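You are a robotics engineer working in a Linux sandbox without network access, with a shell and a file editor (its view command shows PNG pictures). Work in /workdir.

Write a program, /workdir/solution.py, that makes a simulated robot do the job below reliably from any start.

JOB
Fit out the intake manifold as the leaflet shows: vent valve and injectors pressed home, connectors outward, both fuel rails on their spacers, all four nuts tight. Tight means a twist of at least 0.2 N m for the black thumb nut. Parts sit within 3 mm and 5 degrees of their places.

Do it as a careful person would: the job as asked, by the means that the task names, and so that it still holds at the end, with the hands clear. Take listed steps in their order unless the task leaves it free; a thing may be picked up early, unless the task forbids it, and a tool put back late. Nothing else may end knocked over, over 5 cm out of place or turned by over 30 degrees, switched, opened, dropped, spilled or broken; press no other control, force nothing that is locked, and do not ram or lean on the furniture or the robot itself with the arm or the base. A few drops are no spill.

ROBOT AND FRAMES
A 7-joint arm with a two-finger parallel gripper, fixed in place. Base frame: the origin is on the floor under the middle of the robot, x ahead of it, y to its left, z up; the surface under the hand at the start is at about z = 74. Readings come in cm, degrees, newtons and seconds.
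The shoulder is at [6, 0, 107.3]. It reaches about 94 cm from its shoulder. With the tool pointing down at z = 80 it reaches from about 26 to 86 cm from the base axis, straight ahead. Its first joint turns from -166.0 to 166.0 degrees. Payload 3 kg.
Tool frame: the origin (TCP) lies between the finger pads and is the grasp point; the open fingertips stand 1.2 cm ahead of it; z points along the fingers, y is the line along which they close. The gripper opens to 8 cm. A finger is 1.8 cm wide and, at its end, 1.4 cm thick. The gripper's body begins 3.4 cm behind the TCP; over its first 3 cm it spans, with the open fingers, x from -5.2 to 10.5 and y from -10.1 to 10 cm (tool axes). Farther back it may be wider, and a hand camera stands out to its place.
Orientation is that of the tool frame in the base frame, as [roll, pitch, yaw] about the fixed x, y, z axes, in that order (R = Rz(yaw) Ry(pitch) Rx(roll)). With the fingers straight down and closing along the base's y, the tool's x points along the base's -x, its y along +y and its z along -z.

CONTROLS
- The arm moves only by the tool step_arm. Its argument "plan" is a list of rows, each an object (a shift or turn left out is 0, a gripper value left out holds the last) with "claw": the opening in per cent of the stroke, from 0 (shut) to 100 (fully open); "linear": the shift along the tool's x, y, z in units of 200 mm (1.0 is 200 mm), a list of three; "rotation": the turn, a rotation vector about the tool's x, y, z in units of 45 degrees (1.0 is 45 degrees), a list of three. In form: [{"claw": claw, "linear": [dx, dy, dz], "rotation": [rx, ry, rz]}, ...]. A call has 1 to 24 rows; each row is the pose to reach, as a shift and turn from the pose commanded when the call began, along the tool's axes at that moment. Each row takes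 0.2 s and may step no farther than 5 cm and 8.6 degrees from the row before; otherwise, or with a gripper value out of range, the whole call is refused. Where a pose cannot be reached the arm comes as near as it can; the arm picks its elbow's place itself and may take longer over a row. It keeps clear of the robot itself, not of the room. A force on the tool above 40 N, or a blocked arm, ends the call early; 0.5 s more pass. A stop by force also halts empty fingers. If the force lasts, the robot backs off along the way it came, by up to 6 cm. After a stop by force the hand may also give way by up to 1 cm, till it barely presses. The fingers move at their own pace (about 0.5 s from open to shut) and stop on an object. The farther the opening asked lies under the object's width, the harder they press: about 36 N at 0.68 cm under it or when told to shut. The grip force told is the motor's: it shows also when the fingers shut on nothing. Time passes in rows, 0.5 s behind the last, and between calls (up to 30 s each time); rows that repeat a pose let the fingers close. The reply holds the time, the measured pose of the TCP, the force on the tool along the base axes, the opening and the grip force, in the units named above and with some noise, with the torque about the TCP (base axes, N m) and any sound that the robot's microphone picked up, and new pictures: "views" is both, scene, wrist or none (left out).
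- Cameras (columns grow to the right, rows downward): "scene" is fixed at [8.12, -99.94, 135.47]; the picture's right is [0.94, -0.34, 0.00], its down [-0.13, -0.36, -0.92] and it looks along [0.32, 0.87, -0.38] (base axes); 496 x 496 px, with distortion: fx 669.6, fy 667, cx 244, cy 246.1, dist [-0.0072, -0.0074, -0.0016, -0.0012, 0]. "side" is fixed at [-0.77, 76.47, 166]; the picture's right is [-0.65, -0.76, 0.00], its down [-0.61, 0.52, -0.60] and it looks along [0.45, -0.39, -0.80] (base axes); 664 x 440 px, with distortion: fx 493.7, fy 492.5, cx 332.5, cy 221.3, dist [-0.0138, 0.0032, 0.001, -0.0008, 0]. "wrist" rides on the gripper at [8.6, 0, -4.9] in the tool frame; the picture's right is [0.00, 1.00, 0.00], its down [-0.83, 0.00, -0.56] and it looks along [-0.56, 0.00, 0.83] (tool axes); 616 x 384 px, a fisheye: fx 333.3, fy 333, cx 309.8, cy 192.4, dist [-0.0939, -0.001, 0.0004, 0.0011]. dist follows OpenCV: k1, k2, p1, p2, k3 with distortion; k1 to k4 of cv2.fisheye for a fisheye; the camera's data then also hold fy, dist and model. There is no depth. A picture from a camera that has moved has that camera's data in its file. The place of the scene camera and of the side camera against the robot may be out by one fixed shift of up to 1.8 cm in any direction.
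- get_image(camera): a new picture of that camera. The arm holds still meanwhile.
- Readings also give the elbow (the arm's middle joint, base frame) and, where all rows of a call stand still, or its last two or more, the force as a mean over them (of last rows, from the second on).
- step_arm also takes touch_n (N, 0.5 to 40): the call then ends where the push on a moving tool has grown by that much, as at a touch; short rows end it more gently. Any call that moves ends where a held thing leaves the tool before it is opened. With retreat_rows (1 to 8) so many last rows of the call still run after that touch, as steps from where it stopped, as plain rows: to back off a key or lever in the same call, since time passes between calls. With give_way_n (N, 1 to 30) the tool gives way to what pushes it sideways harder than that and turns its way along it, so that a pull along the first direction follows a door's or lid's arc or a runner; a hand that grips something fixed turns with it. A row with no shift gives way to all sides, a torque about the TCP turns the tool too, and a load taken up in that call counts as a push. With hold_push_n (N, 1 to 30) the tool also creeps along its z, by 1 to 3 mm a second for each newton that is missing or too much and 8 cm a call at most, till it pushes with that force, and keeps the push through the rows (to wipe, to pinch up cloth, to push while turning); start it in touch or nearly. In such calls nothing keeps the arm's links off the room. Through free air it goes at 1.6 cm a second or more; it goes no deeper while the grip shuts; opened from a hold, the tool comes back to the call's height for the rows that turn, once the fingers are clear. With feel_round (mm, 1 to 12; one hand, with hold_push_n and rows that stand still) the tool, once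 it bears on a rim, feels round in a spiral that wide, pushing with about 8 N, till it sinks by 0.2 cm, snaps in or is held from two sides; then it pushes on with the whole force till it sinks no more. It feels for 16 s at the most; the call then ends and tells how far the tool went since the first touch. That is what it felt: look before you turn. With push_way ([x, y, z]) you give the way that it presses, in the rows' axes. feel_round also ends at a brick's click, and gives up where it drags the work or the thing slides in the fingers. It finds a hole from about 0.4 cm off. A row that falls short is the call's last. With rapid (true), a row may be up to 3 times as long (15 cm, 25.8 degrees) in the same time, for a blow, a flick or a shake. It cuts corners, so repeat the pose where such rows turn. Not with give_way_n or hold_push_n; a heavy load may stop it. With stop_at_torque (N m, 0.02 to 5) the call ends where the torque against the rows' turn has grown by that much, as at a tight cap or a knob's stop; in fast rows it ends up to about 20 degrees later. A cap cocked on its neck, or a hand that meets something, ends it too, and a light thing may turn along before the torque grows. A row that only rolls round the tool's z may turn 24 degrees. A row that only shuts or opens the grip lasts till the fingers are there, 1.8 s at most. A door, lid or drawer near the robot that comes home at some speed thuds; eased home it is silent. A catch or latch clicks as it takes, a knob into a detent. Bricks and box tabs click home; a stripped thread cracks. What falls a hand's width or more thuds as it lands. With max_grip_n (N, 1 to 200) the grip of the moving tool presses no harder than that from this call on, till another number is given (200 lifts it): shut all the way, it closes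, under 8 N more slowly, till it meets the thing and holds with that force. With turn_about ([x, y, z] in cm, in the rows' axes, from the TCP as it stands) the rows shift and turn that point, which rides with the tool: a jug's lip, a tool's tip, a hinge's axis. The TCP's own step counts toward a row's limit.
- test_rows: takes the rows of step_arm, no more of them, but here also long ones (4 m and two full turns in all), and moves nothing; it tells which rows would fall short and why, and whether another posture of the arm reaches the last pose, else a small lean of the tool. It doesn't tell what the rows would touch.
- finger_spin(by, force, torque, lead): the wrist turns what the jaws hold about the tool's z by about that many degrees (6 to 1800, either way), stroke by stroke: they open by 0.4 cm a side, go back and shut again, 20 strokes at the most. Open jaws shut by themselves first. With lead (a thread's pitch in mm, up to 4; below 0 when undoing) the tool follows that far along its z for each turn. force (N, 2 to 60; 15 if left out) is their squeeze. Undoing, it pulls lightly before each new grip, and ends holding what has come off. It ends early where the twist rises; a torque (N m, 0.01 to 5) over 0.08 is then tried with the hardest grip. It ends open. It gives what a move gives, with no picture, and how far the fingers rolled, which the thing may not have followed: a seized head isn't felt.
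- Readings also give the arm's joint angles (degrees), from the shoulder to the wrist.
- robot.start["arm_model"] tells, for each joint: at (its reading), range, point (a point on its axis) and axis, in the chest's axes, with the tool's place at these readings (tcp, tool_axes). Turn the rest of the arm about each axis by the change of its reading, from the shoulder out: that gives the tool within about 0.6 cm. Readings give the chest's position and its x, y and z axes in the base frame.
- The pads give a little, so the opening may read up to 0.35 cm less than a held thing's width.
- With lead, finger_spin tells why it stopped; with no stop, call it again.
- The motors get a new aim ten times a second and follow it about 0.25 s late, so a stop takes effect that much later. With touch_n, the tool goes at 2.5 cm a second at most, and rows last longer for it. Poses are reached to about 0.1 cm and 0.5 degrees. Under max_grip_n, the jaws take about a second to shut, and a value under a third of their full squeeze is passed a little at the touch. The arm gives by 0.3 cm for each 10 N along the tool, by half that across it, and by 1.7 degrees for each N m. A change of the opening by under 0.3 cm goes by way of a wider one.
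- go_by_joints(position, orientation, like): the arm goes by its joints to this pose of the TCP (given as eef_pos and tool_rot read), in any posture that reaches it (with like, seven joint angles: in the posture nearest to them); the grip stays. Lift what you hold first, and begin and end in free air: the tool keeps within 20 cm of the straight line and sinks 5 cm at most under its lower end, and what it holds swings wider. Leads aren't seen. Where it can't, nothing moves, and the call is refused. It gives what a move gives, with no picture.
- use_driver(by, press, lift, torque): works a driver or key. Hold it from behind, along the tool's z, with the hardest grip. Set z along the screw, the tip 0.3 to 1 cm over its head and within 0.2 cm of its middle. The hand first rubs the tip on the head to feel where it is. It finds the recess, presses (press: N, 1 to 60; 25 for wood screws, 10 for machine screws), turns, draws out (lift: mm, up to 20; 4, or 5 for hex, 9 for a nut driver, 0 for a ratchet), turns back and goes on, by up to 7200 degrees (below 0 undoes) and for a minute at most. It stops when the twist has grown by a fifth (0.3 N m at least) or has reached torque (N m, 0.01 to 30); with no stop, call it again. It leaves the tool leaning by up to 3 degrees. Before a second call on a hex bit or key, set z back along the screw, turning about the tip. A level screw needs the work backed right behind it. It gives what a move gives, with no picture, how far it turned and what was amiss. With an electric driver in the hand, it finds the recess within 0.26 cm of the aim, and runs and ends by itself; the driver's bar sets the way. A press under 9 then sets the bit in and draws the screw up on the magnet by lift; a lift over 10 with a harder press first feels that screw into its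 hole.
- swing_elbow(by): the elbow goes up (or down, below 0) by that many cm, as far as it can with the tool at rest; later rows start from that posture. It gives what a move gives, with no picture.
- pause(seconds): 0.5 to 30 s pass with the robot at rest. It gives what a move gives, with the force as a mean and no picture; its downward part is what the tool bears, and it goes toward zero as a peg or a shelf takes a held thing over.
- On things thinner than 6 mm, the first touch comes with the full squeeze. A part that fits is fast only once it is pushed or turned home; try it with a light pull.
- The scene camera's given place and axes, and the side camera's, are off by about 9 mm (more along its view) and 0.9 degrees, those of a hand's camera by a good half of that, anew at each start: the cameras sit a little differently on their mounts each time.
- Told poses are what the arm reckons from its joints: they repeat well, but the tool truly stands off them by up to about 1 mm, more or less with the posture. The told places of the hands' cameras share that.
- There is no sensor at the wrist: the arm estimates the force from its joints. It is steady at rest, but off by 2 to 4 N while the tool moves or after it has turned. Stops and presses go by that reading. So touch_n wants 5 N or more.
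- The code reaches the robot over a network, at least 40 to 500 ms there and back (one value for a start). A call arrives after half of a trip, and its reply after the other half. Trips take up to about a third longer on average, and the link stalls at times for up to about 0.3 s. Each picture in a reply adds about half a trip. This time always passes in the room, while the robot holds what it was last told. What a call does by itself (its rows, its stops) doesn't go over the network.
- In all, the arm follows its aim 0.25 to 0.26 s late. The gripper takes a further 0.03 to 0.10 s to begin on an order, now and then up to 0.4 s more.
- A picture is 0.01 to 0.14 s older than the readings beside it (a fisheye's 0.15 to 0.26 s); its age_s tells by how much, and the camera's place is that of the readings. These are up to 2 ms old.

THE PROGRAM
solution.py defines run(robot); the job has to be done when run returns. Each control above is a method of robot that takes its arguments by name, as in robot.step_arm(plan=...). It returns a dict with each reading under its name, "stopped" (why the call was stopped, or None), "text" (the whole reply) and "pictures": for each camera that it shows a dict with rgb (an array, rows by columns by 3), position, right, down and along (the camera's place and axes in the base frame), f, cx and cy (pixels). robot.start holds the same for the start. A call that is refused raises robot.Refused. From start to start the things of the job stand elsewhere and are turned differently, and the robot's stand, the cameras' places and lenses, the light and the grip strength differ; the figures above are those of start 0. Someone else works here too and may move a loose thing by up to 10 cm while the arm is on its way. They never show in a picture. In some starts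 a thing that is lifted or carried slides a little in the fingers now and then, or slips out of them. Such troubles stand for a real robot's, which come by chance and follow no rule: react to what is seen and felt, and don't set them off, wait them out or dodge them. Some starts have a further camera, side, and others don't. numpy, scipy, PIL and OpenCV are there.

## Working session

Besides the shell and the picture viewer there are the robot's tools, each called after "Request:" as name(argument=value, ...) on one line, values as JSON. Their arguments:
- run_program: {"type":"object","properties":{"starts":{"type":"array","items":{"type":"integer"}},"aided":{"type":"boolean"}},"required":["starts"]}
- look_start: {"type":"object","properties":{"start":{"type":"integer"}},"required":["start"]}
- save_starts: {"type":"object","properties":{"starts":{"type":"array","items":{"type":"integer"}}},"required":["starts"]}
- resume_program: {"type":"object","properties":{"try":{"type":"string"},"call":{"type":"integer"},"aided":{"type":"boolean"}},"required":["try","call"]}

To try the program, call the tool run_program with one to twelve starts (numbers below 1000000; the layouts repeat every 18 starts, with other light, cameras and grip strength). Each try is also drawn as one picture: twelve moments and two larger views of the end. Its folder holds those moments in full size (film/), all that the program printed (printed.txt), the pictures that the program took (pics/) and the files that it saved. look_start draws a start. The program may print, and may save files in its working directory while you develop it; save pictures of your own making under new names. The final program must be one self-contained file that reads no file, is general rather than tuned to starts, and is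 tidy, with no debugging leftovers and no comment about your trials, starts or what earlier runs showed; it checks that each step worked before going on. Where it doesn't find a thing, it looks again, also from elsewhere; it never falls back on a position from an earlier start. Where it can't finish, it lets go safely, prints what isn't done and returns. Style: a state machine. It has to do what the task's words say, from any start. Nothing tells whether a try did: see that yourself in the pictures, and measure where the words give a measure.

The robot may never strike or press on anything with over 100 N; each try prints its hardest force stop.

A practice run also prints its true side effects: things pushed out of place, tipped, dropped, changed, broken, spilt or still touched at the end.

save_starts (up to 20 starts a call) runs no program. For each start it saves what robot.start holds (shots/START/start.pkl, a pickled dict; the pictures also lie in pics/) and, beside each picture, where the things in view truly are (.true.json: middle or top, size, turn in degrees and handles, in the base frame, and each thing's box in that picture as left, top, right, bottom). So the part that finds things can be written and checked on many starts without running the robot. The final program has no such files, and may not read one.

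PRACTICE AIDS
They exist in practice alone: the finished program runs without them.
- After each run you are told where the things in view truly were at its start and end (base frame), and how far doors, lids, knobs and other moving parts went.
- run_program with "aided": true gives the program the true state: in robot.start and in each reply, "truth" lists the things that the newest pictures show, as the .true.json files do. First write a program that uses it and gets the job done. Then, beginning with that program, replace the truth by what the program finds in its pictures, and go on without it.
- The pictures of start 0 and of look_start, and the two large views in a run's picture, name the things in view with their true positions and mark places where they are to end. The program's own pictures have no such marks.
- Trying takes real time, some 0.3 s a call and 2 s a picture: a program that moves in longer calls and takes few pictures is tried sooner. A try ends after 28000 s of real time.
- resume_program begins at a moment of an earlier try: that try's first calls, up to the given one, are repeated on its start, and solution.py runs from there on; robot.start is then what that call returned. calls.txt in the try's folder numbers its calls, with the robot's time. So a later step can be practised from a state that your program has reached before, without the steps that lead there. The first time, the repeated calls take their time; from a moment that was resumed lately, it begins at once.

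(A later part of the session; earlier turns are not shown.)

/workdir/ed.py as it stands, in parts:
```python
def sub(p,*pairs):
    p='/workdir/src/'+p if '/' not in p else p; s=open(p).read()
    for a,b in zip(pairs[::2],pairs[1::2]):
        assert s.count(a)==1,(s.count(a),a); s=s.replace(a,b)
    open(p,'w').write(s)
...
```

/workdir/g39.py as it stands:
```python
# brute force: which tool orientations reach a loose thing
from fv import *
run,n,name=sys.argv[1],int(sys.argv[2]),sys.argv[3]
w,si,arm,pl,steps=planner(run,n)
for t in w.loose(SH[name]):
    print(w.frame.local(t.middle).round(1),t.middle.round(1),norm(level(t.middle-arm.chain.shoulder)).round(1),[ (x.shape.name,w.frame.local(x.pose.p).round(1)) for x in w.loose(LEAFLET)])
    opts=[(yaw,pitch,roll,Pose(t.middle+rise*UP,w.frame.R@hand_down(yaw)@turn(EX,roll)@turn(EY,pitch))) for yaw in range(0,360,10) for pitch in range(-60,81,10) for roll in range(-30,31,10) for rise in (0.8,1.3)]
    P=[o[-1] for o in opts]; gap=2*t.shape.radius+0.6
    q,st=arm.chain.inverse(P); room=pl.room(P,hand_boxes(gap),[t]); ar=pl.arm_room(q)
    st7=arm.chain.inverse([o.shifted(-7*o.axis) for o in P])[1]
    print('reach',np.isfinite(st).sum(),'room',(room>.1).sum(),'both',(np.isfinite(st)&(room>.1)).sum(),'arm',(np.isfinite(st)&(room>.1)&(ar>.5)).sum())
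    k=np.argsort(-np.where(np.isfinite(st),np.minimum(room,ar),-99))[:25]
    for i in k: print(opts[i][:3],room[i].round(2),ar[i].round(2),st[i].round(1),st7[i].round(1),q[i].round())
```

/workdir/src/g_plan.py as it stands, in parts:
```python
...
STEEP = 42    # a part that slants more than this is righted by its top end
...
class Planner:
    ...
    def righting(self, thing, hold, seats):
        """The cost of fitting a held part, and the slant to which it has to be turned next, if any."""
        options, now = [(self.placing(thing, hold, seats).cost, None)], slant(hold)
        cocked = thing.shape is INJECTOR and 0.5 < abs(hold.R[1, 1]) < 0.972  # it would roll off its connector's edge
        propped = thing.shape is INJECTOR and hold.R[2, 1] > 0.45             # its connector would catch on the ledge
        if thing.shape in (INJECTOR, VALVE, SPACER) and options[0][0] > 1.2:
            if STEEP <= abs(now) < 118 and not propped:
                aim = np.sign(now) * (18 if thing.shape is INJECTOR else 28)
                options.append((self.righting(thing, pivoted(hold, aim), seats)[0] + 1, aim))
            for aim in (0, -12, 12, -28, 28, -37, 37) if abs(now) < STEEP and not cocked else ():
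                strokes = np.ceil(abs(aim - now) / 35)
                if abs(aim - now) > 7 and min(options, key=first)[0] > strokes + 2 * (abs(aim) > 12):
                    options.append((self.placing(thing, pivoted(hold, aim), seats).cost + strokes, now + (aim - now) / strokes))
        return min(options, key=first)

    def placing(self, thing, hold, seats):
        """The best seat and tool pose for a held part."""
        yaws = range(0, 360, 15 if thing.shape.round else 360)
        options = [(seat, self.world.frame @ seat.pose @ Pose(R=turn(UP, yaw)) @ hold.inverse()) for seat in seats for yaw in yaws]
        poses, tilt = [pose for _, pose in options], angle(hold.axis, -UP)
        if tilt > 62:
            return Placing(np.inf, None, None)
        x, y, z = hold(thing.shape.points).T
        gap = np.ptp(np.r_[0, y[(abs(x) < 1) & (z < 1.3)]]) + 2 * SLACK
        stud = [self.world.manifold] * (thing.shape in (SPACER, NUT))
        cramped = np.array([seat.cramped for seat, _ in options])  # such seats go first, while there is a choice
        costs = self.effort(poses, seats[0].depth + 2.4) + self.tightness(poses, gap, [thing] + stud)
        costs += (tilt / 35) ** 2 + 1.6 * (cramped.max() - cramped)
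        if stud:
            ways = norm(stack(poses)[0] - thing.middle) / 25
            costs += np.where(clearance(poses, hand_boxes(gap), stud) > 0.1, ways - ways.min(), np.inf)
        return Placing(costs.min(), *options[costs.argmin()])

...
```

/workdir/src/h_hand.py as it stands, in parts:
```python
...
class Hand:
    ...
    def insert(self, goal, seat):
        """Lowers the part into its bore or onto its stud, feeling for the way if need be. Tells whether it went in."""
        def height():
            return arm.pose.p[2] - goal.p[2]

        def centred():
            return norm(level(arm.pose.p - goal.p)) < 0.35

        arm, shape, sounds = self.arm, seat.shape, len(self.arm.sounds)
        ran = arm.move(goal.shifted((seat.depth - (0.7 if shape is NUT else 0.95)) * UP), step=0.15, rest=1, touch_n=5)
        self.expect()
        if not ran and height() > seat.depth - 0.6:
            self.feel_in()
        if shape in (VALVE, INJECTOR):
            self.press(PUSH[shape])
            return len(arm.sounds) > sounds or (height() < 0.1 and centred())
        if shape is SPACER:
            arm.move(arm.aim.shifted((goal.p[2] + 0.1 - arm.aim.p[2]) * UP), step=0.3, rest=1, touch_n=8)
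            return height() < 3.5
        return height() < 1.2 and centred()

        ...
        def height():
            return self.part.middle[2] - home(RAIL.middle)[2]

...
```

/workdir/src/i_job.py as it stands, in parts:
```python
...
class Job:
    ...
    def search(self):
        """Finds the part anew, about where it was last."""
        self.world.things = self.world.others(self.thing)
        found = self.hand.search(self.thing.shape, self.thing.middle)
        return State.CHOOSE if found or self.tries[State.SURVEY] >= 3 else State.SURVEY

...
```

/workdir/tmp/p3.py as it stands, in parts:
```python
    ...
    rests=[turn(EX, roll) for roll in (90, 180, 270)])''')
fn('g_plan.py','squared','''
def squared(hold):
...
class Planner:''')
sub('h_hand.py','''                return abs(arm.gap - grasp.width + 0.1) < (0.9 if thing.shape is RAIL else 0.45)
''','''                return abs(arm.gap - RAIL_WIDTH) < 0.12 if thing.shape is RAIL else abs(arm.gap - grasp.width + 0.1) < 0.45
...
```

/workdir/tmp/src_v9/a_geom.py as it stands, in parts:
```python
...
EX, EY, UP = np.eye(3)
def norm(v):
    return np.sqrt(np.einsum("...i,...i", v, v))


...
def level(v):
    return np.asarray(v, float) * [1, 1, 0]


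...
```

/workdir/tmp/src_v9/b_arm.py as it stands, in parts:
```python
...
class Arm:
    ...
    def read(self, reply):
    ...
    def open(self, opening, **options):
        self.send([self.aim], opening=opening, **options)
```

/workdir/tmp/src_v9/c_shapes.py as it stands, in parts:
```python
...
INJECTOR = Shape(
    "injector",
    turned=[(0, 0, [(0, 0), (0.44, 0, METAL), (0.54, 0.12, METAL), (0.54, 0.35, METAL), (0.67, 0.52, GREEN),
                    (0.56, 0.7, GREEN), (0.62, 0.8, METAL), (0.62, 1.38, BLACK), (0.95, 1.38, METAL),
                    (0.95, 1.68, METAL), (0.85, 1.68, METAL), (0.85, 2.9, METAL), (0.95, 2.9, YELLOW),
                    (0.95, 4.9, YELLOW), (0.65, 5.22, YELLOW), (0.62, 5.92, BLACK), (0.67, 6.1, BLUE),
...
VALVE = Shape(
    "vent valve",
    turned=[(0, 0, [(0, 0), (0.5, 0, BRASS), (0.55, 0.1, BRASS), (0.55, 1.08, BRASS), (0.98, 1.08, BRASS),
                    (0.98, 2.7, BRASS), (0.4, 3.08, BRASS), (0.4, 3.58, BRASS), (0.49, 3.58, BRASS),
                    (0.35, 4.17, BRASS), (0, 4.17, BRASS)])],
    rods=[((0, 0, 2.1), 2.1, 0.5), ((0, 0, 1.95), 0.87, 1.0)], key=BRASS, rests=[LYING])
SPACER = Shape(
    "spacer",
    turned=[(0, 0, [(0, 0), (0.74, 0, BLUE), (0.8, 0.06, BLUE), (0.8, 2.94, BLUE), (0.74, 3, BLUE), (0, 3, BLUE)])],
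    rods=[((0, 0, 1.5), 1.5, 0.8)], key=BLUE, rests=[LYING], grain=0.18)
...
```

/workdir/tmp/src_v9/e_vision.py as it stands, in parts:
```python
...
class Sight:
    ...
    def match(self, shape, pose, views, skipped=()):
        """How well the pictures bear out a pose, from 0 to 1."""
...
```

```bash
cd /workdir && python3 ls.py 037_start187 360:420 v | cut -c1-200; python3 fv.py 037_start187 hold:spacer 385:420 420 2
```

```text
  #360 16 {touch_n: 8} p=[30.82 59.45 85.55] F=[1.3 1.9 .5] gap=1.52/44
home True [-.04 .01 .13]
  #361 1 p=[30.82 59.45 85.56] F=[2.1 2.1 .0] gap=2.42/0
  #362 4 p=[30.86 59.39 91.05] F=[-.4 .3 -1.8] gap=2.42/0
== CHECK spacer t=967
  #363 6P p=[29.27 55.64 94.92] F=[-.7 .8 .0] gap=7.99/0
  #364 9P p=[31.89 61.72 95.34] F=[3.1 2.3 1.1] gap=7.99/0
check .85 [-.04 .02 -.24] [-.8 -.6 -.] at [-11.2 7.8 10.3] t1 TRUE [.12 .03 -.18] t0 y-151.0/-45
== CHOOSE spacer t=972
== PICK spacer t=972
  #365 16P p=[75.23 43.4 82.96] F=[-.1 -.5 -1.0] gap=3.01/0
confirm 3 .88 [.04 7.36] at [30.9 30.2 1.4] t0 TRUE [-.05 -.05 -.03] t0 y50.0/-17
grasp c1.2 w1.6/3.0 True [30.9 30.2 2.3] h105 p-19 r0
  #366 4 p=[75.28 43.37 82.98] F=[-.4 .1 -.6] gap=3.01/0
  #367 15 {touch_n: 7} p=[76.4 45.4 76.38] F=[.0 -1.1 -.4] gap=3.01/0
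  #368 1 {max_grip_n: 3} p=[76.4 45.42 76.41] F=[.0 -1.3 -.5] gap=0.00/4
  #369 1 {max_grip_n: 200} p=[76.4 45.41 76.41] F=[.0 -1.3 -.4] gap=0.00/5
  #370 1 p=[76.4 45.41 76.41] F=[-.1 -1.1 -.5] gap=2.99/0
  #371 4 p=[75.2 43.33 82.93] F=[.2 -.3 -.8] gap=2.99/0
SETBACK the fingers did not get hold of the spacer
== RECOVER spacer t=990
  #372 3 p=[74.58 42.18 86.66] F=[-.2 .7 -1.3] gap=2.99/0
== SEARCH spacer t=991
  #373 14P p=[69.13 46.39 93.2] F=[1.5 -.4 2.6] gap=8.01/0
  #374 15P p=[74.26 38.39 93.24] F=[.2 1.5 1.2] gap=8.01/0
== CHOOSE spacer t=999
== PICK spacer t=999
  #375 14P p=[53.11 5.99 83.53] F=[2.2 -1.0 2.3] gap=2.99/0
confirm 3 .88 [.06 16.76] at [42.3 -14.3 1.4] t0 TRUE [.04 -.02 -.04] t0 y-142.0/-17
grasp c0.0 w1.6/3.0 True [42.3 -14.3 2.3] h90 p0 r0
  #376 4 p=[53.11 5.99 83.54] F=[2.0 -1.1 2.2] gap=2.99/0
  #377 15 {touch_n: 7} p=[53.02 5.96 76.45] F=[-1.5 1.7 -.5] gap=2.99/0
  #378 1 {max_grip_n: 3} p=[53.03 5.96 76.46] F=[-1.4 1.5 -.4] gap=1.58/2
  #379 1 {max_grip_n: 200} p=[53.02 5.96 76.46] F=[-1.6 1.3 -.8] gap=1.52/45
  #380 4 p=[53.04 5.97 79.51] F=[.1 1.2 -3.5] gap=1.52/44
== RIGHT spacer t=1014
== FIT spacer t=1014
placing c0.0 [11.18 -7.8 9.] [11.2 -7.8 11.5] h137 p0 r0
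  #381 22 p=[37.2 34.15 92.77] F=[.2 1.7 -3.0] gap=1.52/45
  #382 3 p=[35.7 32.57 93.35] F=[.8 2.7 -2.5] gap=1.52/45
  #383 5P p=[35.63 32.51 91.86] F=[.1 3.0 -1.9] gap=1.52/45
hold .95 [.03 .03 .12] slant -.3 [.04 .14] at [11.2 -7.8 16.8] t0 TRUE [-.02 . -.06] t0 y-96.0/30
line up [-.02 -.01 -.02] [.01 .12]
  #384 3 p=[35.62 32.51 91.46] F=[.1 2.8 -1.3] gap=1.52/45
line err [-.01 -.02 .13] [-.23 -.1 -.25]
  #385 11 {touch_n: 5} p=[35.62 32.54 90.0] F=[-.7 -.2 .1] gap=1.52/45
  #386 16 {touch_n: 8} p=[35.6 32.55 85.71] F=[-.2 -1.5 -.1] gap=1.52/45
home True [-.03 .02 .18]
  #387 1 p=[35.59 32.55 85.72] F=[-.2 -1.6 -.4] gap=2.42/0
  #388 4 p=[35.61 32.57 91.21] F=[.3 -.1 -3.7] gap=2.42/0
== CHECK spacer t=1034
  #389 10P p=[32.89 29.5 94.94] F=[-.5 -1.4 -2.1] gap=7.96/0
  #390 10P p=[38.62 35.75 94.78] F=[-.2 .7 1.4] gap=7.96/0
check .86 [-.01 .05 -.14] [1.1 .6 .] at [11.2 -7.8 10.4] t1 TRUE [.07 .01 -.1] t0 y-96.0/135
== CHOOSE spacer t=1040
== PICK spacer t=1040
  #391 24 p=[80.18 39.36 82.55] F=[1.5 .8 -1.2] gap=2.95/0
  #392 4P p=[80.54 38.9 82.11] F=[1.3 .9 .4] gap=2.95/0
confirm 3 .88 [.06 38.62] at [39.8 33.7 1.5] t0 TRUE [.02 .03 .01] t0 y51.0/7
grasp c8.1 w1.6/3.0 True [39.7 33.4 2.9] h-105 p49 r0
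  #393 4 p=[80.26 38.82 81.45] F=[1.5 1.5 -.7] gap=2.95/0
  #394 15 {touch_n: 7} p=[84.92 41.48 76.93] F=[-.6 -1.1 .3] gap=2.95/0
  #395 1 {max_grip_n: 3} p=[84.91 41.49 76.93] F=[-.4 -1.3 .3] gap=1.56/6
  #396 1 {max_grip_n: 200} p=[84.91 41.5 76.93] F=[-.4 -1.4 .3] gap=1.45/45
  #397 4 p=[84.94 41.45 79.87] F=[-1.0 -.6 .0] gap=1.45/45
== RIGHT spacer t=1100
  #398 24 p=[65.65 39.9 80.44] F=[-1.9 -4.0 -2.1] gap=1.45/45
  #399 18 p=[48.27 30.81 84.33] F=[-2.2 -6.2 2.1] gap=1.45/45
  #400 3 {max_grip_n: 3} p=[48.27 30.82 84.33] F=[-2.4 -6.2 2.3] gap=1.54/6
  #401 11 {touch_n: 14} p=[48.28 30.84 80.79] F=[-.1 1.3 -.2] gap=1.54/6
  #402 1 {max_grip_n: 200} p=[48.28 30.84 80.79] F=[.1 1.3 -.1] gap=1.45/45
  #403 7P p=[48.87 30.28 84.31] F=[.5 .8 -1.0] gap=1.45/45
hold .64 [.13 .05 .54] slant -36.4 [.3 8.39] at [22.5 . 9.] t36 TRUE [-.52 -.09 -.06] t50 y165.0/107
== FIT spacer t=1119
placing c1.1 [-11.18 -7.8 9.] [-10.8 -7.9 11.8] h-6 p36 r0
  #404 22 p=[21.92 49.85 92.91] F=[.6 1.6 1.0] gap=1.45/45
  #405 3 p=[20.11 48.0 93.51] F=[.8 1.8 .9] gap=1.45/45
  #406 5P p=[20.06 47.93 92.07] F=[.3 1.3 3.0] gap=1.45/45
hold .71 [.22 .06 .45] slant -36.4 [.13 .18] at [-11.2 -7.8 16.9] t0 TRUE [-.59 -.05 -.02] t14 y150.0/105
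line up [-.01 . .] [.12 .18]
  #407 3 p=[20.08 47.96 91.54] F=[-.4 1.0 2.7] gap=1.45/45
line err [.04 .02 .08] [-.09 -.23 .27]
  #408 11 {touch_n: 5} p=[20.08 47.95 91.5] F=[.0 -.1 .3] gap=1.45/45 row 2: TOUCH aske
  #409 4 {hold_push_n: 8 feel_round: 4 push_way: [-.5906056676199254 -.0028168171556140487 .8069553958654304]} p=[20.63 46.83 84.5] F=[2.1 -2.5 1.8] gap=1.45/44 {the to
felt
  #410 6 {touch_n: 8} p=[20.57 46.97 85.67] F=[-.4 .0 -2.1] gap=1.45/45
home True [.53 -.97 .01]
  #411 1 p=[20.57 46.97 85.66] F=[-.4 .2 -2.1] gap=2.35/0
  #412 4 p=[22.53 44.46 90.15] F=[.5 -.3 -3.5] gap=2.35/0 {heard: thud thud}
== CHECK spacer t=1146
  #413 21P p=[18.62 44.54 94.76] F=[1.4 .6 -6.5] gap=8.01/0
  #414 10P p=[20.99 52.67 94.58] F=[1.2 3.8 -2.9] gap=8.01/0
check .03 [. . .] [. . .] at [-11.2 -7.8 10.5] t0
== SEARCH spacer t=1154
  #415 14P p=[18.68 48.39 96.7] F=[-.6 .6 -3.2] gap=8.01/0
  #416 go_by_joints p=[20.74 47.72 96.72] F=[-1.0 3.7 -6.5] gap=8.01/0
  #417 5P p=[20.65 47.6 96.76] F=[.8 3.6 -6.4] gap=8.01/0
  #418 11P p=[20.11 43.97 107.32] F=[1.4 4.5 -5.8] gap=8.01/0
  #419 go_by_joints p=[20.99 52.47 107.26] F=[-.4 2.2 -8.0] gap=8.01/0
  #420 5P p=[20.99 52.47 107.27] F=[-.6 2.1 -7.8] gap=8.01/0
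== SURVEY spacer t=1173
```

View /workdir/v/a.png

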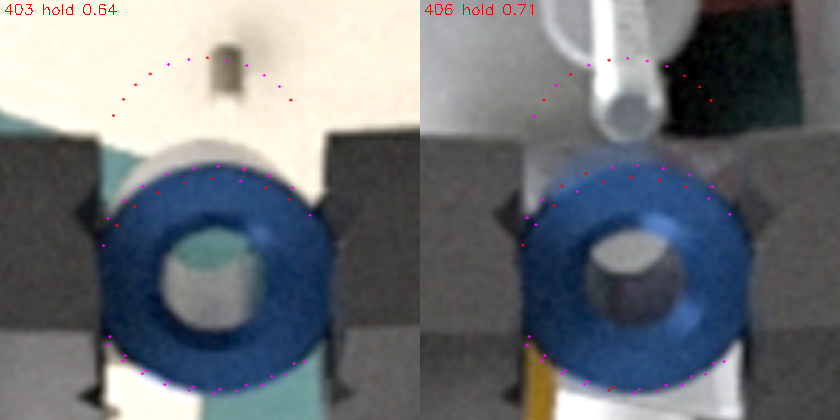

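```bash
cd /workdir && cat > g41.py <<'E'
import re,glob,sys
for d in sorted(glob.glob('runs/0[23]*')):
    if int(d[5:8])<int(sys.argv[1]): continue
    try: L=open(d+'/log.txt').read().split('\n')
    except: continue
    cur=None;out=[];n=0
    for l in L:
        m=re.match(r'  #(\d+)',l)
        if m: n=int(m[1]); continue
        if l.startswith('== PICK'):
            cur=[f'{d[5:]} {n}'] if sys.argv[2] in l else None
            if cur: out.append(cur)
        if cur is None: continue
        if l.startswith('grasp'): cur.append(l.split()[-2])
        if l.startswith('confirm'): cur.append(re.search(r'\] (t\d+)',l)[1])
        if l.startswith('hold'):
            m=re.search(r'hold (\S+) .*slant (\S+) .* t(\d+) TRUE (\[.*?\]) t(\d+)',l)
            if m: cur.append('H%s/%.0f(t%s T%s)'%(m[1][1:],float(m[2]),m[3],m[5]))
        if l.startswith('placing'): cur.append('>')
        if l.startswith('felt'): cur.append('felt')
        if l.startswith('home'): cur.append(re.sub(' +',' ',l[5:]))
        if l.startswith('SETBACK'): cur.append(l[:40])
    for c in out:
        s=' '.join(c)
        if 'H' in s and not re.search(r't\d p-?\d > H.\d\d/-?\d\(t\d T\d\) True',s): print(s)
E
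python3 g41.py 29 spacer
```

```text
032_start126 291 t0 p19 > H.97/-20(t0 T0) True [ 0.03 -0. 0.1 ]
032_start126 322 t0 p0 > H.94/0(t0 T0) felt True [-0.07 -0.04 0.11]
032_start126 337 t0 p9 > H.97/-10(t0 T0) True [-0. -0.01 0.15]
032_start129 304 t1 p0 > H.93/-0(t0 T0) felt True [0.03 0.09 0.18]
032_start129 321 t1 p0 > H.93/-0(t2 T1) felt True [0.01 0.11 0.08]
032_start129 351 t1 p-9 > H.94/10(t1 T1) True [ 0.03 -0.05 0.09]
032_start130 357 t1 p9 > H.95/-10(t0 T1) True [ 0.03 -0.01 0.07]
032_start132 302 t0 p-29 > H.93/30(t0 T0) True [-0. -0.08 0.09]
032_start132 319 t0 p9 > H.96/-10(t1 T1) True [-0.03 0.03 0.05]
032_start132 348 t0 p19 > H.96/-21(t1 T1) True [-0.02 -0.02 0.09]
032_start136 357 t0 p19 > H.96/-20(t1 T1) True [-0.02 0. 0.09]
032_start136 401 t0 p39 H.72/-29(t25 T36) > H.89/-29(t1 T11) False [-0. 0.08 4.32] > H.90/-29(t0 T11) False [-0.11 -0.02 4.35] > H.89/-29(t0 T11) False [ 0.09 -0.02 4.28]
032_start136 438 t91 p0 H.86/36(t36 T35) H.84/30(t26 T31) > H.90/30(t0 T6) felt True [-0.18 0.31 0.07]
032_start139 397 t1 p19 > H.95/-20(t0 T0) True [-0.03 -0.01 0.17]
032_start139 412 t0 p9 > H.96/-10(t0 T0) felt True [-0.04 0.01 0.06]
032_start139 427 t1 p0 > H.94/-0(t0 T1) felt True [ 0.04 -0.06 0.09]
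033_start135 353 t0 p9 > H.97/-10(t1 T1) True [-0.04 0.02 0.03]
033_start135 368 t0 p-19 > H.94/20(t0 T0) True [0.01 0.01 0.03]
033_start135 384 t0 p0 > H.96/-0(t0 T0) felt True [-0.02 0.02 0.11]
033_start135 402 t0 p-9 > H.93/10(t0 T0) True [0.02 0.04 0.06]
033_start138 368 t1 p0 > H.94/-0(t0 T1) felt True [-0.08 -0.01 0.15]
033_start141 332 t0 p-9 > H.96/10(t1 T0) felt True [-0.06 0.03 0.12]
033_start141 380 t0 p0 > H.93/-0(t0 T1) felt True [ 0.07 -0.07 0.06]
033_start145 326 t89 p9 H.89/28(t27 T155) > H.93/28(t1 T177) felt True [-0.08 0.35 0.05]
033_start151 413 t0 p0 > H.94/-0(t1 T0) felt True [ 0.01 -0.02 0.07]
033_start151 429 t1 p0 > H.95/0(t0 T0) felt True [ 0.02 -0.05 0.13]
033_start151 445 t0 p-19 > H.94/20(t1 T0) True [ 0.01 -0.05 0.14]
033_start152 437 t1 p29 > H.95/-30(t0 T1) True [0.06 0.01 0.13]
033_start152 468 t0 p-9 > H.91/10(t0 T0) True [-0.01 -0.01 0.08]
034_start155 349 t0 p19 > H.96/-20(t0 T0) True [-0.01 0.03 0.12]
034_start155 365 t0 p29 > H.96/-30(t0 T0) felt True [ 0.11 -0. 0.07]
034_start155 399 t1 p9 > H.97/-10(t0 T0) True [-0. -0.01 0.11]
034_start157 382 t0 p19 > H.95/-20(t0 T1) True [0.03 0.01 0.11]
034_start157 397 t0 p9 > H.97/-10(t0 T0) True [-0.03 -0.04 0.1 ]
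034_start158 336 t1 p19 > H.96/-20(t1 T1) True [-0.01 -0.02 0.13]
034_start158 351 t1 p19 > H.94/-20(t0 T1) felt True [0.11 0.07 0.07]
034_start158 367 t1 p-9 > H.96/10(t0 T1) True [0.04 0.08 0.1 ]
034_start158 383 t0 p-9 > H.92/10(t1 T1) True [-0. -0.05 0.15]
034_start162 309 t0 p19 > H.96/-20(t0 T0) True [ 0.05 -0.01 0.22]
034_start162 356 t0 p9 > H.96/-10(t1 T1) True [ 0. 0.09 -0.04]
034_start165 329 t0 p0 > H.95/0(t0 T1) felt True [0.03 0.01 0.12]
034_start166 340 t0 p9 > H.95/-11(t0 T1) True [-0.05 0.02 0.16]
034_start167 310 t91 p29 H.87/24(t24 T170) > H.93/24(t1 T166) felt False [-0.15 0.47 4.12] > H.91/24(t1 T166) felt False [0.1 0.42 4.18] > H.91/24(t0 T165) felt False [0.28 0.27 4.24]
034_start167 382 t1 p0 > H.95/1(t0 T1) felt True [ 0.09 -0.02 0.08]
034_start167 399 t1 p0 > H.94/-1(t0 T179) True [0.03 0.03 0.14]
034_start168 353 t1 p39 H.91/-8(t4 T4) > H.94/-8(t0 T0) felt True [ 0.03 -0.1 0.06]
034_start168 375 t1 p9 > H.96/-10(t1 T0) True [ 0.08 -0.02 0.09]
034_start168 408 t0 p19 > H.97/-20(t1 T1) True [0.03 0. 0.16]
035_start169 331 t89 p49 > H.88/39(t0 T179) True [-0.05 0.01 0.07]
035_start170 365 t1 p29 > H.93/-29(t1 T1) True [0.04 0.01 0.11]
035_start170 396 t0 p-9 > H.95/10(t1 T0) True [-0.01 -0.04 -0.03]
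035_start171 350 t0 p9 > H.96/-10(t0 T1) True [ 0.01 -0.02 0.08]
035_start171 366 t0 p-19 > H.94/20(t1 T1) felt True [-0.02 0.02 0.08]
035_start171 394 t0 p-9 > H.93/10(t0 T0) True [-0.02 -0.05 0.17]
035_start172 361 t1 p19 > H.95/-21(t0 T1) felt True [ 0.02 -0.02 0.05]
035_start172 409 t0 p39 H.86/-12(t8 T11) > H.90/-12(t0 T3) True [-0.07 0.08 0.62]
035_start173 367 t1 p19 > H.96/-20(t0 T0) True [0.04 0. 0.1 ]
035_start173 382 t1 p29 > H.94/-29(t1 T1) True [-0.02 -0.03 0.07]
035_start173 415 t1 p9 > H.96/-10(t0 T0) True [-0.01 0.06 0.12]
035_start174 458 t0 p0 > H.93/0(t0 T0) felt True [0.05 0.03 0.1 ]
035_start176 313 t0 p19 > H.95/-20(t1 T1) True [0.02 0. 0.02]
035_start176 328 t0 p19 > H.93/-20(t1 T1) True [0.06 0.01 0.05]
035_start176 343 t0 p-9 > H.94/10(t1 T1) True [0.04 0.04 0.04]
035_start176 359 t1 p0 > H.92/-1(t1 T1) felt True [-0.05 0.04 0.09]
036_start177 354 t0 p-9 > H.96/10(t1 T0) felt True [-0.11 0.02 0.08]
036_start177 385 t0 p0 > H.91/-0(t0 T1) felt True [0. 0.01 0.06]
036_start178 323 t0 p0 > H.94/-0(t0 T0) felt True [-0.04 -0.06 0.11]
036_start178 378 t0 p-19 > H.93/20(t1 T0) True [ 0.01 -0.01 0.02]
036_start178 394 t1 p-9 > H.95/10(t0 T0) felt True [ 0.03 -0.09 0.07]
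036_start180 398 t0 p19 > H.96/-20(t0 T0) felt True [0.04 0.04 0.08]
036_start180 457 t0 p9 > H.95/-10(t0 T0) True [-0.03 -0.02 0.08]
036_start181 323 t90 p9 H.89/24(t24 T160) > H.93/24(t1 T176) felt True [-0.15 0.19 0.04]
036_start183 419 t0 p0 > H.97/-0(t1 T0) felt True [ 0.07 -0.04 0.02]
036_start184 351 t1 p9 > H.96/-11(t0 T1) True [-0.02 0. 0.08]
036_start185 335 t90 p29 H.86/15(t15 T175) > H.93/15(t0 T170) felt False [-0.21 0.31 3.81] > H.92/15(t0 T171) felt False [0. 0.38 3.83] > H.90/15(t0 T171) felt False [0.17 0.35 3.75]
036_start185 424 t1 p0 > H.95/-0(t0 T179) felt True [-0. 0.05 0.06]
037_start179 369 t0 p19 > H.95/-20(t0 T0) felt True [-0. -0.01 0.1 ]
037_start179 416 t0 p0 > H.92/0(t0 T0) felt True [ 0. -0.08 0.13]
037_start186 373 t0 p-29 > H.94/30(t1 T0) True [-0.07 -0.03 0.07]
037_start186 390 t0 p9 > H.97/-10(t0 T0) felt True [ 0.03 -0.04 0.06]
037_start186 407 t1 p-9 > H.92/10(t0 T1) True [-0.02 -0.01 0.09]
037_start186 423 t0 p9 > H.96/-10(t0 T1) True [ 0.03 -0.01 0.09]
037_start187 390 t0 p49 H.64/-36(t36 T50) > H.71/-36(t0 T14) felt True [ 0.53 -0.97 0.01]
037_start188 340 t1 p29 > H.94/-31(t0 T1) True [-0.03 -0.06 0.06]
037_start188 371 t0 p-9 > H.94/10(t1 T0) True [-0.02 -0.04 0.13]
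037_start188 386 t0 p0 > H.95/-0(t0 T0) felt True [0.04 0.1 0.12]
037_start189 306 t1 p9 > H.96/-10(t0 T0) felt True [-0.04 -0.08 0.09]
037_start189 322 t1 p-19 > H.95/19(t0 T1) True [-0.02 -0.03 0.16]
037_start189 355 t0 p-9 > H.94/10(t1 T0) felt True [ 0.04 -0.08 0.06]
037_start190 361 t1 p19 > H.80/-10(t11 T1) H.92/-10(t0 T11) False [ 0.02 -0.07 4.5 ] > H.91/-10(t0 T11) False [0. 0.02 4.48] > H.93/-9(t1 T11) False [-0.05 0.01 4.5 ]
037_start190 425 t1 p0 > H.93/0(t0 T0) felt True [ 0.09 -0.01 0.07]
037_start190 454 t0 p0 > H.92/0(t1 T1) felt True [ 0.01 -0.04 0.06]
037_start191 491 t1 t1 p19 > H.94/-20(t0 T1) True [0. 0. 0.14]
037_start191 507 t0 p29 > H.95/-30(t0 T0) True [0.05 0.02 0.16]
037_start191 524 t5 p0 > H.84/-4(t3 T5) felt True [0.04 0.16 2.73]
037_start191 542 t1 p9 > H.97/-10(t0 T0) felt True [0.02 0.04 0.07]
```

```bash
cd /workdir && cp -r src tmp/src_v10 && python3 - <<'E'
from ed import *
sub('h_hand.py','''        def centred():
            return norm(level(arm.pose.p - goal.p)) < 0.35
''','''        def centred():
            return norm(level(arm.pose.p - goal.p)) < (0.6 if shape is SPACER else 0.35)
''','''            return height() < 3.5
''','''            return height() < 3.5 and centred()
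''')
sub('g_plan.py','''        if thing.shape in (INJECTOR, VALVE, SPACER) and options[0][0] > 1.2:
            if STEEP <= abs(now) < 118 and not propped:
''','''        stubby = thing.shape is SPACER and (norm(hold(SPACER.height * UP)) < 1.1 or options[0][0] < 3)  # it turns unreliably
        if thing.shape in (INJECTOR, VALVE, SPACER) and options[0][0] > 1.2 and not stubby:
            if STEEP <= abs(now) < 118 and not propped:
''','''        if tilt > 62:
''','''        if tilt > (STEEP if thing.shape is SPACER else 62):
''')
E
python3 ls.py 037_start191 | cut -c1-260 | sed -n 8,24p; python3 ls.py 037_start191 290:306 v | cut -c1-200
```

```text
173 inj .65[-47.1 -3.2 .8] t90 c2.9 p-9 H.74/-17 >c1.9 H.81/-17 [.08 -.01 -.16] snap C.74 [.01 -.04 -.15] [-.3 .1 -1.4] y-136.0/44
200 inj .61[-22.1 -4.5 3.2] t0 c12.6 p9 MOVE_ASIDE SEARCH
214 inj .68[-41.9 -10.6 1.4] t59 c2.0 p-19 H.76/-15 H.73/12 H.79/26 >c0.6 H.77/27 felt [-.08 .15 -.15] snap C.73 [.03 .04 -.15] [-. -.4 1.4] y46.0/-134
252 inj .78[-10.3 -15.2 .7] t91 c11.5 p0 MOVE_ASIDE SEARCH
265 inj .66[-44.1 -9.8 .9] t90 c2.6 p0 | SETBACK the injector slipped out SEARCH
278 inj .70[-27.6 12.2 .9] t90 c9.1 p0 MOVE_ASIDE SEARCH
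291 inj .72[-44.1 -10. .7] t91 c1.8 p0 | SETBACK the injector slipped out SEARCH
309 inj .73[23. 1.3 .9] t90 c9.9 p29 MOVE_ASIDE SEARCH
323 inj .64[50. -1.9 .9] t91 c2.2 p0 | SETBACK the injector slipped out SEARCH
339 inj .72[22.5 -5.1 .8] t90 c13.8 p-19 MOVE_ASIDE SEARCH
354 inj .74[49.9 -3.7 .7] t91 c1.7 p0 H.72/-21 | SETBACK the injector slipped out SEARCH
377 inj .69[28.5 -6.8 1.7] t90 c4.6 p39 H.74/9 >c1.0 | SETBACK the injector slipped out SEARCH
396 inj .69[-.5 20.6 .9] t90 c2.8 p9 H.73/-19 >c0.4 H.78/-20 [-.04 .02 -.07] snap C.71 [-.02 -.05 -.19] [-.1 .6 -.] y-135.0/45
424 inj .74[-38. 1.7 1.9] t96 c8.8 p9 MOVE_ASIDE SEARCH
438 inj .78[-43.6 -10.4 1.5] t58 c1.9 p19 H.78/15 H.72/-7 H.76/-31 >c0.8 H.80/-31 [.01 -.08 -.27] snap C.81 [.04 -.11 -.12] [-1.2 -.2 9.8] y55.0/-125 ADJUST C.80 [-.07 . -.11] [.1 .5 1.] y46.0/-134
491 spa .00[21.6 2.5 1.5] t1 .78/1[21. 5.7 1.5] t1 c6.3 p19 >c0.3 H.94/-20 [. . .14] C.85 [-.03 -.11 -.14] [-2.8 -.5 -.] y-38.0/-135
507 spa .75[7.4 -15.7 1.5] t0 c2.3 p29 >c0.7 H.95/-30 [.05 .02 .16] C.87 [.03 .09 -.18] [2.8 .3 .1] y-64.0/45

  #290 go_by_joints p=[76.98 18.03 94.73] F=[2.4 2.5 -1.3] gap=7.99/0
  #291 5P p=[77.05 18.06 94.73] F=[2.1 2.1 -1.5] gap=7.99/0
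== CHOOSE injector t=790
== PICK injector t=790
  #292 11P p=[76.62 18.91 82.5] F=[2.0 .2 .6] gap=5.00/0
confirm 3 .72 [.31 6.35] at [-44.1 -10. .7] t91 TRUE [.15 -.07 -.14] t90 y-51.0/138
grasp c1.8 w3.6/5.0 True [-43.5 -10.1 1.4] h174 p0 r0
  #293 4 p=[76.77 18.77 82.46] F=[1.5 .9 .4] gap=5.00/0
  #294 15 {touch_n: 7} p=[76.77 18.83 75.45] F=[.5 -1.0 1.0] gap=5.00/0
  #295 1 {max_grip_n: 3} p=[76.76 18.83 75.44] F=[.4 -1.1 1.1] gap=3.56/3
  #296 1 {max_grip_n: 200} p=[76.76 18.83 75.44] F=[.3 -.8 1.1] gap=3.46/38
  #297 4 p=[76.75 18.86 78.42] F=[-.2 -.2 -1.5] gap=3.46/38
== RIGHT injector t=806
  #298 24 p=[71.1 -26.19 84.39] F=[-.2 -8.1 -.4] gap=3.46/38
  #299 24 p=[37.11 -33.21 86.64] F=[-2.7 -12.7 -.7] gap=3.46/37
  #300 3 p=[37.12 -33.22 85.8] F=[-1.4 -13.4 -.7] gap=3.46/38
  #301 3 {max_grip_n: 3} p=[37.13 -33.21 85.79] F=[-1.1 -13.5 -1.0] gap=3.53/4
  #302 18 {touch_n: 14} p=[37.13 -33.2 82.29] F=[-.4 1.1 -.3] gap=2.48/0 row 13: the held thing left the tool; the commanded pose is
  #303 1 {max_grip_n: 200} p=[37.12 -33.21 82.3] F=[-.2 1.3 -.5] gap=0.00/31
  #304 7P p=[36.55 -33.77 85.81] F=[-1.7 1.0 -.7] gap=0.00/31
SETBACK the injector slipped out
== RECOVER injector t=827
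  #305 1 p=[36.55 -33.77 85.81] F=[-1.7 .9 -.5] gap=1.01/0
  #306 4 p=[36.47 -33.76 91.35] F=[-.2 1.1 -.6] gap=1.01/0
== SEARCH injector t=829
```

```bash
cd /workdir && for r in 264:276 322:335 353:392; do python3 ls.py 037_start191 $r v | cut -c1-150 | grep -v "^==" ; done; python3 g39.py 037_start191 292 injector | head
```

```text
  #264 go_by_joints p=[77.03 18.02 94.75] F=[3.2 8.8 -1.3] gap=7.99/0
  #265 5P p=[77.02 18.03 94.75] F=[3.5 8.6 -.8] gap=7.99/0
  #266 8P p=[77.42 19.77 82.48] F=[2.4 10.3 1.2] gap=5.00/0
confirm 3 .66 [.12 .84] at [-44.1 -9.8 .9] t90 TRUE [-.01 .02 .02] t90 y176.0/-7
grasp c2.6 w3.7/5.0 True [-44.6 -10.2 1.4] h-139 p0 r0
  #267 4 p=[77.44 19.79 82.4] F=[3.0 9.5 .5] gap=5.00/0
  #268 15 {touch_n: 7} p=[77.35 19.77 75.41] F=[1.1 .7 .5] gap=5.00/0
  #269 1 {max_grip_n: 3} p=[77.35 19.77 75.43] F=[1.2 1.0 .2] gap=3.56/3
  #270 1 {max_grip_n: 200} p=[77.35 19.77 75.43] F=[1.1 .8 .3] gap=3.46/37
  #271 4 p=[77.34 19.77 78.47] F=[1.7 1.2 .3] gap=3.46/37
  #272 24 p=[81.67 -1.87 78.72] F=[1.5 .3 .4] gap=0.00/29 row 11: the held thing left the tool; the commanded pose is
SETBACK the injector slipped out
  #273 1 p=[81.72 -1.55 78.74] F=[.8 1.2 .2] gap=1.01/0
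  #274 4 p=[81.73 -1.52 84.19] F=[1.2 .7 -.9] gap=1.01/0
  #275 go_by_joints p=[81.19 -1.44 96.67] F=[-.7 -10.8 -1.0] gap=1.01/0
  #276 5P p=[81.2 -1.55 96.6] F=[-1.0 -10.8 -.3] gap=7.99/0

  #322 go_by_joints p=[15.34 -52.89 94.78] F=[2.0 6.1 1.6] gap=7.99/0
  #323 5P p=[15.23 -52.89 94.67] F=[1.8 5.9 2.1] gap=7.99/0
  #324 9P p=[16.88 -53.39 82.51] F=[.6 3.8 -.1] gap=5.00/0
confirm 3 .64 [.08 .76] at [50. -1.9 .9] t91 TRUE [-.09 -.07 .05] t90 y52.0/-132
grasp c2.2 w3.7/5.0 True [49.8 -1.3 1.4] h97 p0 r0
  #325 4 p=[16.88 -53.39 82.41] F=[.8 4.0 -.1] gap=5.00/0
  #326 15 {touch_n: 7} p=[16.85 -53.31 75.42] F=[-1.2 .8 -.7] gap=5.00/0
  #327 1 {max_grip_n: 3} p=[16.86 -53.31 75.44] F=[-1.1 .9 -.8] gap=3.56/5
  #328 1 {max_grip_n: 200} p=[16.86 -53.31 75.44] F=[-1.1 .8 -.9] gap=3.46/37
  #329 4 p=[16.82 -53.26 78.4] F=[-.8 .7 -1.1] gap=3.46/37
  #330 19 p=[36.12 -32.14 85.54] F=[2.8 8.3 -.2] gap=3.46/36
  #331 3 {max_grip_n: 3} p=[36.1 -32.22 85.52] F=[2.5 8.7 -.2] gap=3.56/5
  #332 18 {touch_n: 14} p=[36.13 -32.15 81.79] F=[-2.2 -3.1 .0] gap=1.98/0 row 15: the held thing left the tool; the commanded pose is
  #333 1 {max_grip_n: 200} p=[36.14 -32.18 81.76] F=[-2.4 -3.0 .1] gap=0.00/31
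  #334 7P p=[35.54 -32.7 85.61] F=[-3.3 -.8 -.2] gap=0.00/31
SETBACK the injector slipped out
  #335 1 p=[35.54 -32.7 85.61] F=[-3.3 -.9 -.4] gap=1.01/0

  #353 go_by_joints p=[13.79 -51.43 94.77] F=[-.2 -4.3 .4] gap=7.96/0
  #354 5P p=[13.8 -51.42 94.76] F=[-.3 -3.9 .1] gap=7.96/0
  #355 12P p=[14.21 -50.12 82.4] F=[-2.0 -10.0 1.2] gap=4.97/0
confirm 3 .74 [.25 5.42] at [49.9 -3.7 .7] t91 TRUE [-.03 -.02 -.1] t90 y-149.0/39
grasp c1.7 w3.6/5.0 True [49.7 -4.3 1.4] h76 p0 r0
  #356 5 p=[14.7 -51.21 82.38] F=[-2.4 -9.3 .7] gap=4.97/0
  #357 15 {touch_n: 7} p=[14.77 -51.19 75.44] F=[-.6 -.1 1.2] gap=4.97/0
  #358 1 {max_grip_n: 3} p=[14.77 -51.18 75.44] F=[-.6 .2 1.2] gap=3.56/6
  #359 1 {max_grip_n: 200} p=[14.77 -51.18 75.44] F=[-.6 .1 1.0] gap=3.46/37
  #360 4 p=[14.78 -51.16 78.44] F=[-.2 .1 -1.8] gap=3.46/36
  #361 19 p=[37.33 -33.49 85.39] F=[-1.5 -2.7 -2.4] gap=3.46/36
  #362 3 {max_grip_n: 3} p=[37.32 -33.49 85.37] F=[-1.6 -2.6 -2.4] gap=3.56/5
  #363 18 {touch_n: 14} p=[37.31 -33.55 80.6] F=[1.4 -2.9 2.0] gap=3.60/5
  #364 1 {max_grip_n: 200} p=[37.31 -33.55 80.59] F=[1.4 -2.6 1.7] gap=3.53/36
  #365 8P p=[36.73 -33.99 85.35] F=[1.3 -1.6 -1.7] gap=3.53/37
hold .72 [-.25 -.8 .18] slant -21.1 [.63 8.65] at [22.4 -.9 10.4] t21 TRUE [. -.04 -.1] t22 y58.0/-121
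  #366 24 p=[41.62 -42.23 80.45] F=[2.3 7.6 2.8] gap=3.53/38
  #367 10 p=[35.25 -35.83 84.84] F=[1.8 10.8 4.5] gap=3.53/37
  #368 3 {max_grip_n: 3} p=[35.26 -35.83 84.85] F=[1.4 10.7 4.2] gap=3.60/4
  #369 11 {touch_n: 14} p=[36.7 -34.35 85.47] F=[1.2 .2 -.6] gap=1.98/0 row 8: the held thing left the tool; the commanded pose is
  #370 1 {max_grip_n: 200} p=[36.7 -34.35 85.51] F=[.7 -.1 -.5] gap=0.00/31
  #371 5P p=[36.15 -34.9 85.04] F=[.7 .6 -.7] gap=0.00/31
SETBACK the injector slipped out
  #372 1 p=[36.15 -34.89 85.04] F=[.8 .6 -.6] gap=1.01/0
  #373 4 p=[34.8 -36.16 90.22] F=[.3 1.5 -2.7] gap=1.01/0
  #374 go_by_joints p=[36.8 -33.8 94.7] F=[-.1 -11.3 -3.9] gap=1.01/0
  #375 5P p=[36.77 -33.79 94.72] F=[-.3 -11.3 -3.3] gap=7.99/0
  #376 go_by_joints p=[35.19 -35.15 94.76] F=[3.1 -3.4 -1.7] gap=7.99/0
  #377 5P p=[35.3 -35.16 94.76] F=[2.8 -3.1 -1.6] gap=7.99/0
  #378 17P p=[29.36 -39.33 82.11] F=[2.5 -6.8 -2.9] gap=5.00/0
confirm 3 .69 [.07 .51] at [28.5 -6.8 1.7] t90 TRUE [-.07 -.01 -.03] t90 y14.0/-166
grasp c4.6 w3.7/5.0 True [28.8 -6.3 2.7] h58 p39 r0
  #379 4 p=[29.37 -39.3 81.99] F=[3.0 -6.8 -3.5] gap=5.00/0
  #380 15 {touch_n: 7} p=[28.35 -35.04 76.71] F=[-3.8 -.3 2.1] gap=5.00/0
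  #381 1 {max_grip_n: 3} p=[28.34 -35.04 76.71] F=[-3.3 .1 2.9] gap=3.56/6
  #382 1 {max_grip_n: 200} p=[28.34 -35.04 76.71] F=[-3.4 .0 2.7] gap=3.46/37
  #383 4 p=[27.19 -33.92 79.19] F=[-2.6 .4 .6] gap=3.46/37
  #384 24 p=[37.25 -33.45 86.75] F=[-2.1 6.4 .5] gap=3.46/36
  #385 3 p=[37.33 -33.35 85.95] F=[-1.6 8.8 2.3] gap=3.46/36
  #386 3 {max_grip_n: 3} p=[37.33 -33.35 85.94] F=[-1.6 9.0 2.4] gap=3.56/5
  #387 18 {touch_n: 14} p=[37.33 -33.41 80.76] F=[-1.0 -3.7 -1.0] gap=3.56/4
  #388 1 {max_grip_n: 200} p=[37.33 -33.41 80.75] F=[-.8 -3.5 -.8] gap=3.49/37
  #389 8P p=[36.72 -33.95 85.9] F=[.1 -2.6 -2.1] gap=3.49/37
hold .74 [-.33 .92 .47] slant 9.0 [.52 11.02] at [21.8 -1.1 10.7] t9 TRUE [.12 -.02 -.11] t7 y50.0/-132
placing c1.0 [-16.77 10.2 5.] [-16.3 11.1 9.4] h176 p-8 r0
  #390 24 p=[68.77 -28.88 84.31] F=[-.9 -1.1 -.8] gap=0.00/31 row 24: the held thing left the tool; the commanded pose is
SETBACK the injector slipped out
  #391 1 p=[68.77 -28.88 84.3] F=[-1.0 -1.2 -.8] gap=1.01/0
  #392 4 p=[68.27 -29.14 89.82] F=[-2.2 -3.0 -.9] gap=1.01/0
[-38.    1.7   1.9] [81.1  6.7 75.9] 75.4 [('leaflet', array([-0. , 27.5,  0. ]))]
reach 3491 room 758 both 279 arm 275
(300, 0, -30) 0.83 2.0 0.7 inf [  14.   79.   -6.   35.  -21.   81. -147.]
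(120, 0, 30) 0.83 2.0 0.7 inf [ 14.  79.  -6.  35. -21.  81.  33.]
(310, 0, -30) 0.77 2.0 0.0 0.1 [  15.   70.   -6.   53.  -25.   69. -152.]
(130, 0, 30) 0.77 2.0 0.0 0.1 [ 15.  70.  -6.  53. -25.  69.  28.]
(310, 10, -30) 0.71 2.0 0.0 0.0 [  16.   62.   -8.   69.  -31.   52. -145.]
(110, -10, 30) 0.71 2.0 0.1 0.2 [ 15.  71.  -6.  51. -25.  71.  46.]
(130, -10, 30) 0.71 2.0 0.0 0.0 [ 16.  62.  -8.  69. -31.  52.  35.]
(300, 10, -30) 0.71 2.0 0.0 0.0 [  16.   65.   -7.   61.  -28.   61. -140.]
```

```bash
cd /workdir && cat > g42.py <<'E'
import re,glob,sys
tot=0
for d in sorted(glob.glob('runs/0[2-9]*')):
    if int(d[5:8])<int(sys.argv[1]): continue
    try: L=[l for l in open(d+'/log.txt').read().split('\n') if l.startswith('  #')]
    except: continue
    out=[];k=0
    for a,b,c,e in zip(L,L[1:],L[2:],L[3:]):
        if "'touch_n': 14" in c:
            k+=1
            g=[re.search(r'gap=(\S+)',x)[1] for x in (a,b,c,e)]
            if float(g[3].split('/')[0])<0.9: out.append((re.match(r'  #(\d+) (\S+)',c).groups(),g,re.findall(r'row \d+',c)))
    tot+=k
    if out: print(d[5:],k,out)
print(tot)
E
python3 g42.py 30
```

```text
032_start133 10 [(('233', '18'), ['1.79/34', '1.88/4', '1.06/0', '0.00/13'], ['row 12'])]
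032_start139 12 [(('128', '18'), ['3.40/21', '3.45/4', '2.42/0', '0.00/17'], ['row 6'])]
037_start191 18 [(('302', '18'), ['3.46/38', '3.53/4', '2.48/0', '0.00/31'], ['row 13']), (('332', '18'), ['3.46/36', '3.56/5', '1.98/0', '0.00/31'], ['row 15']), (('369', '11'), ['3.53/37', '3.60/4', '1.98/0', '0.00/31'], ['row 8'])]
513
```

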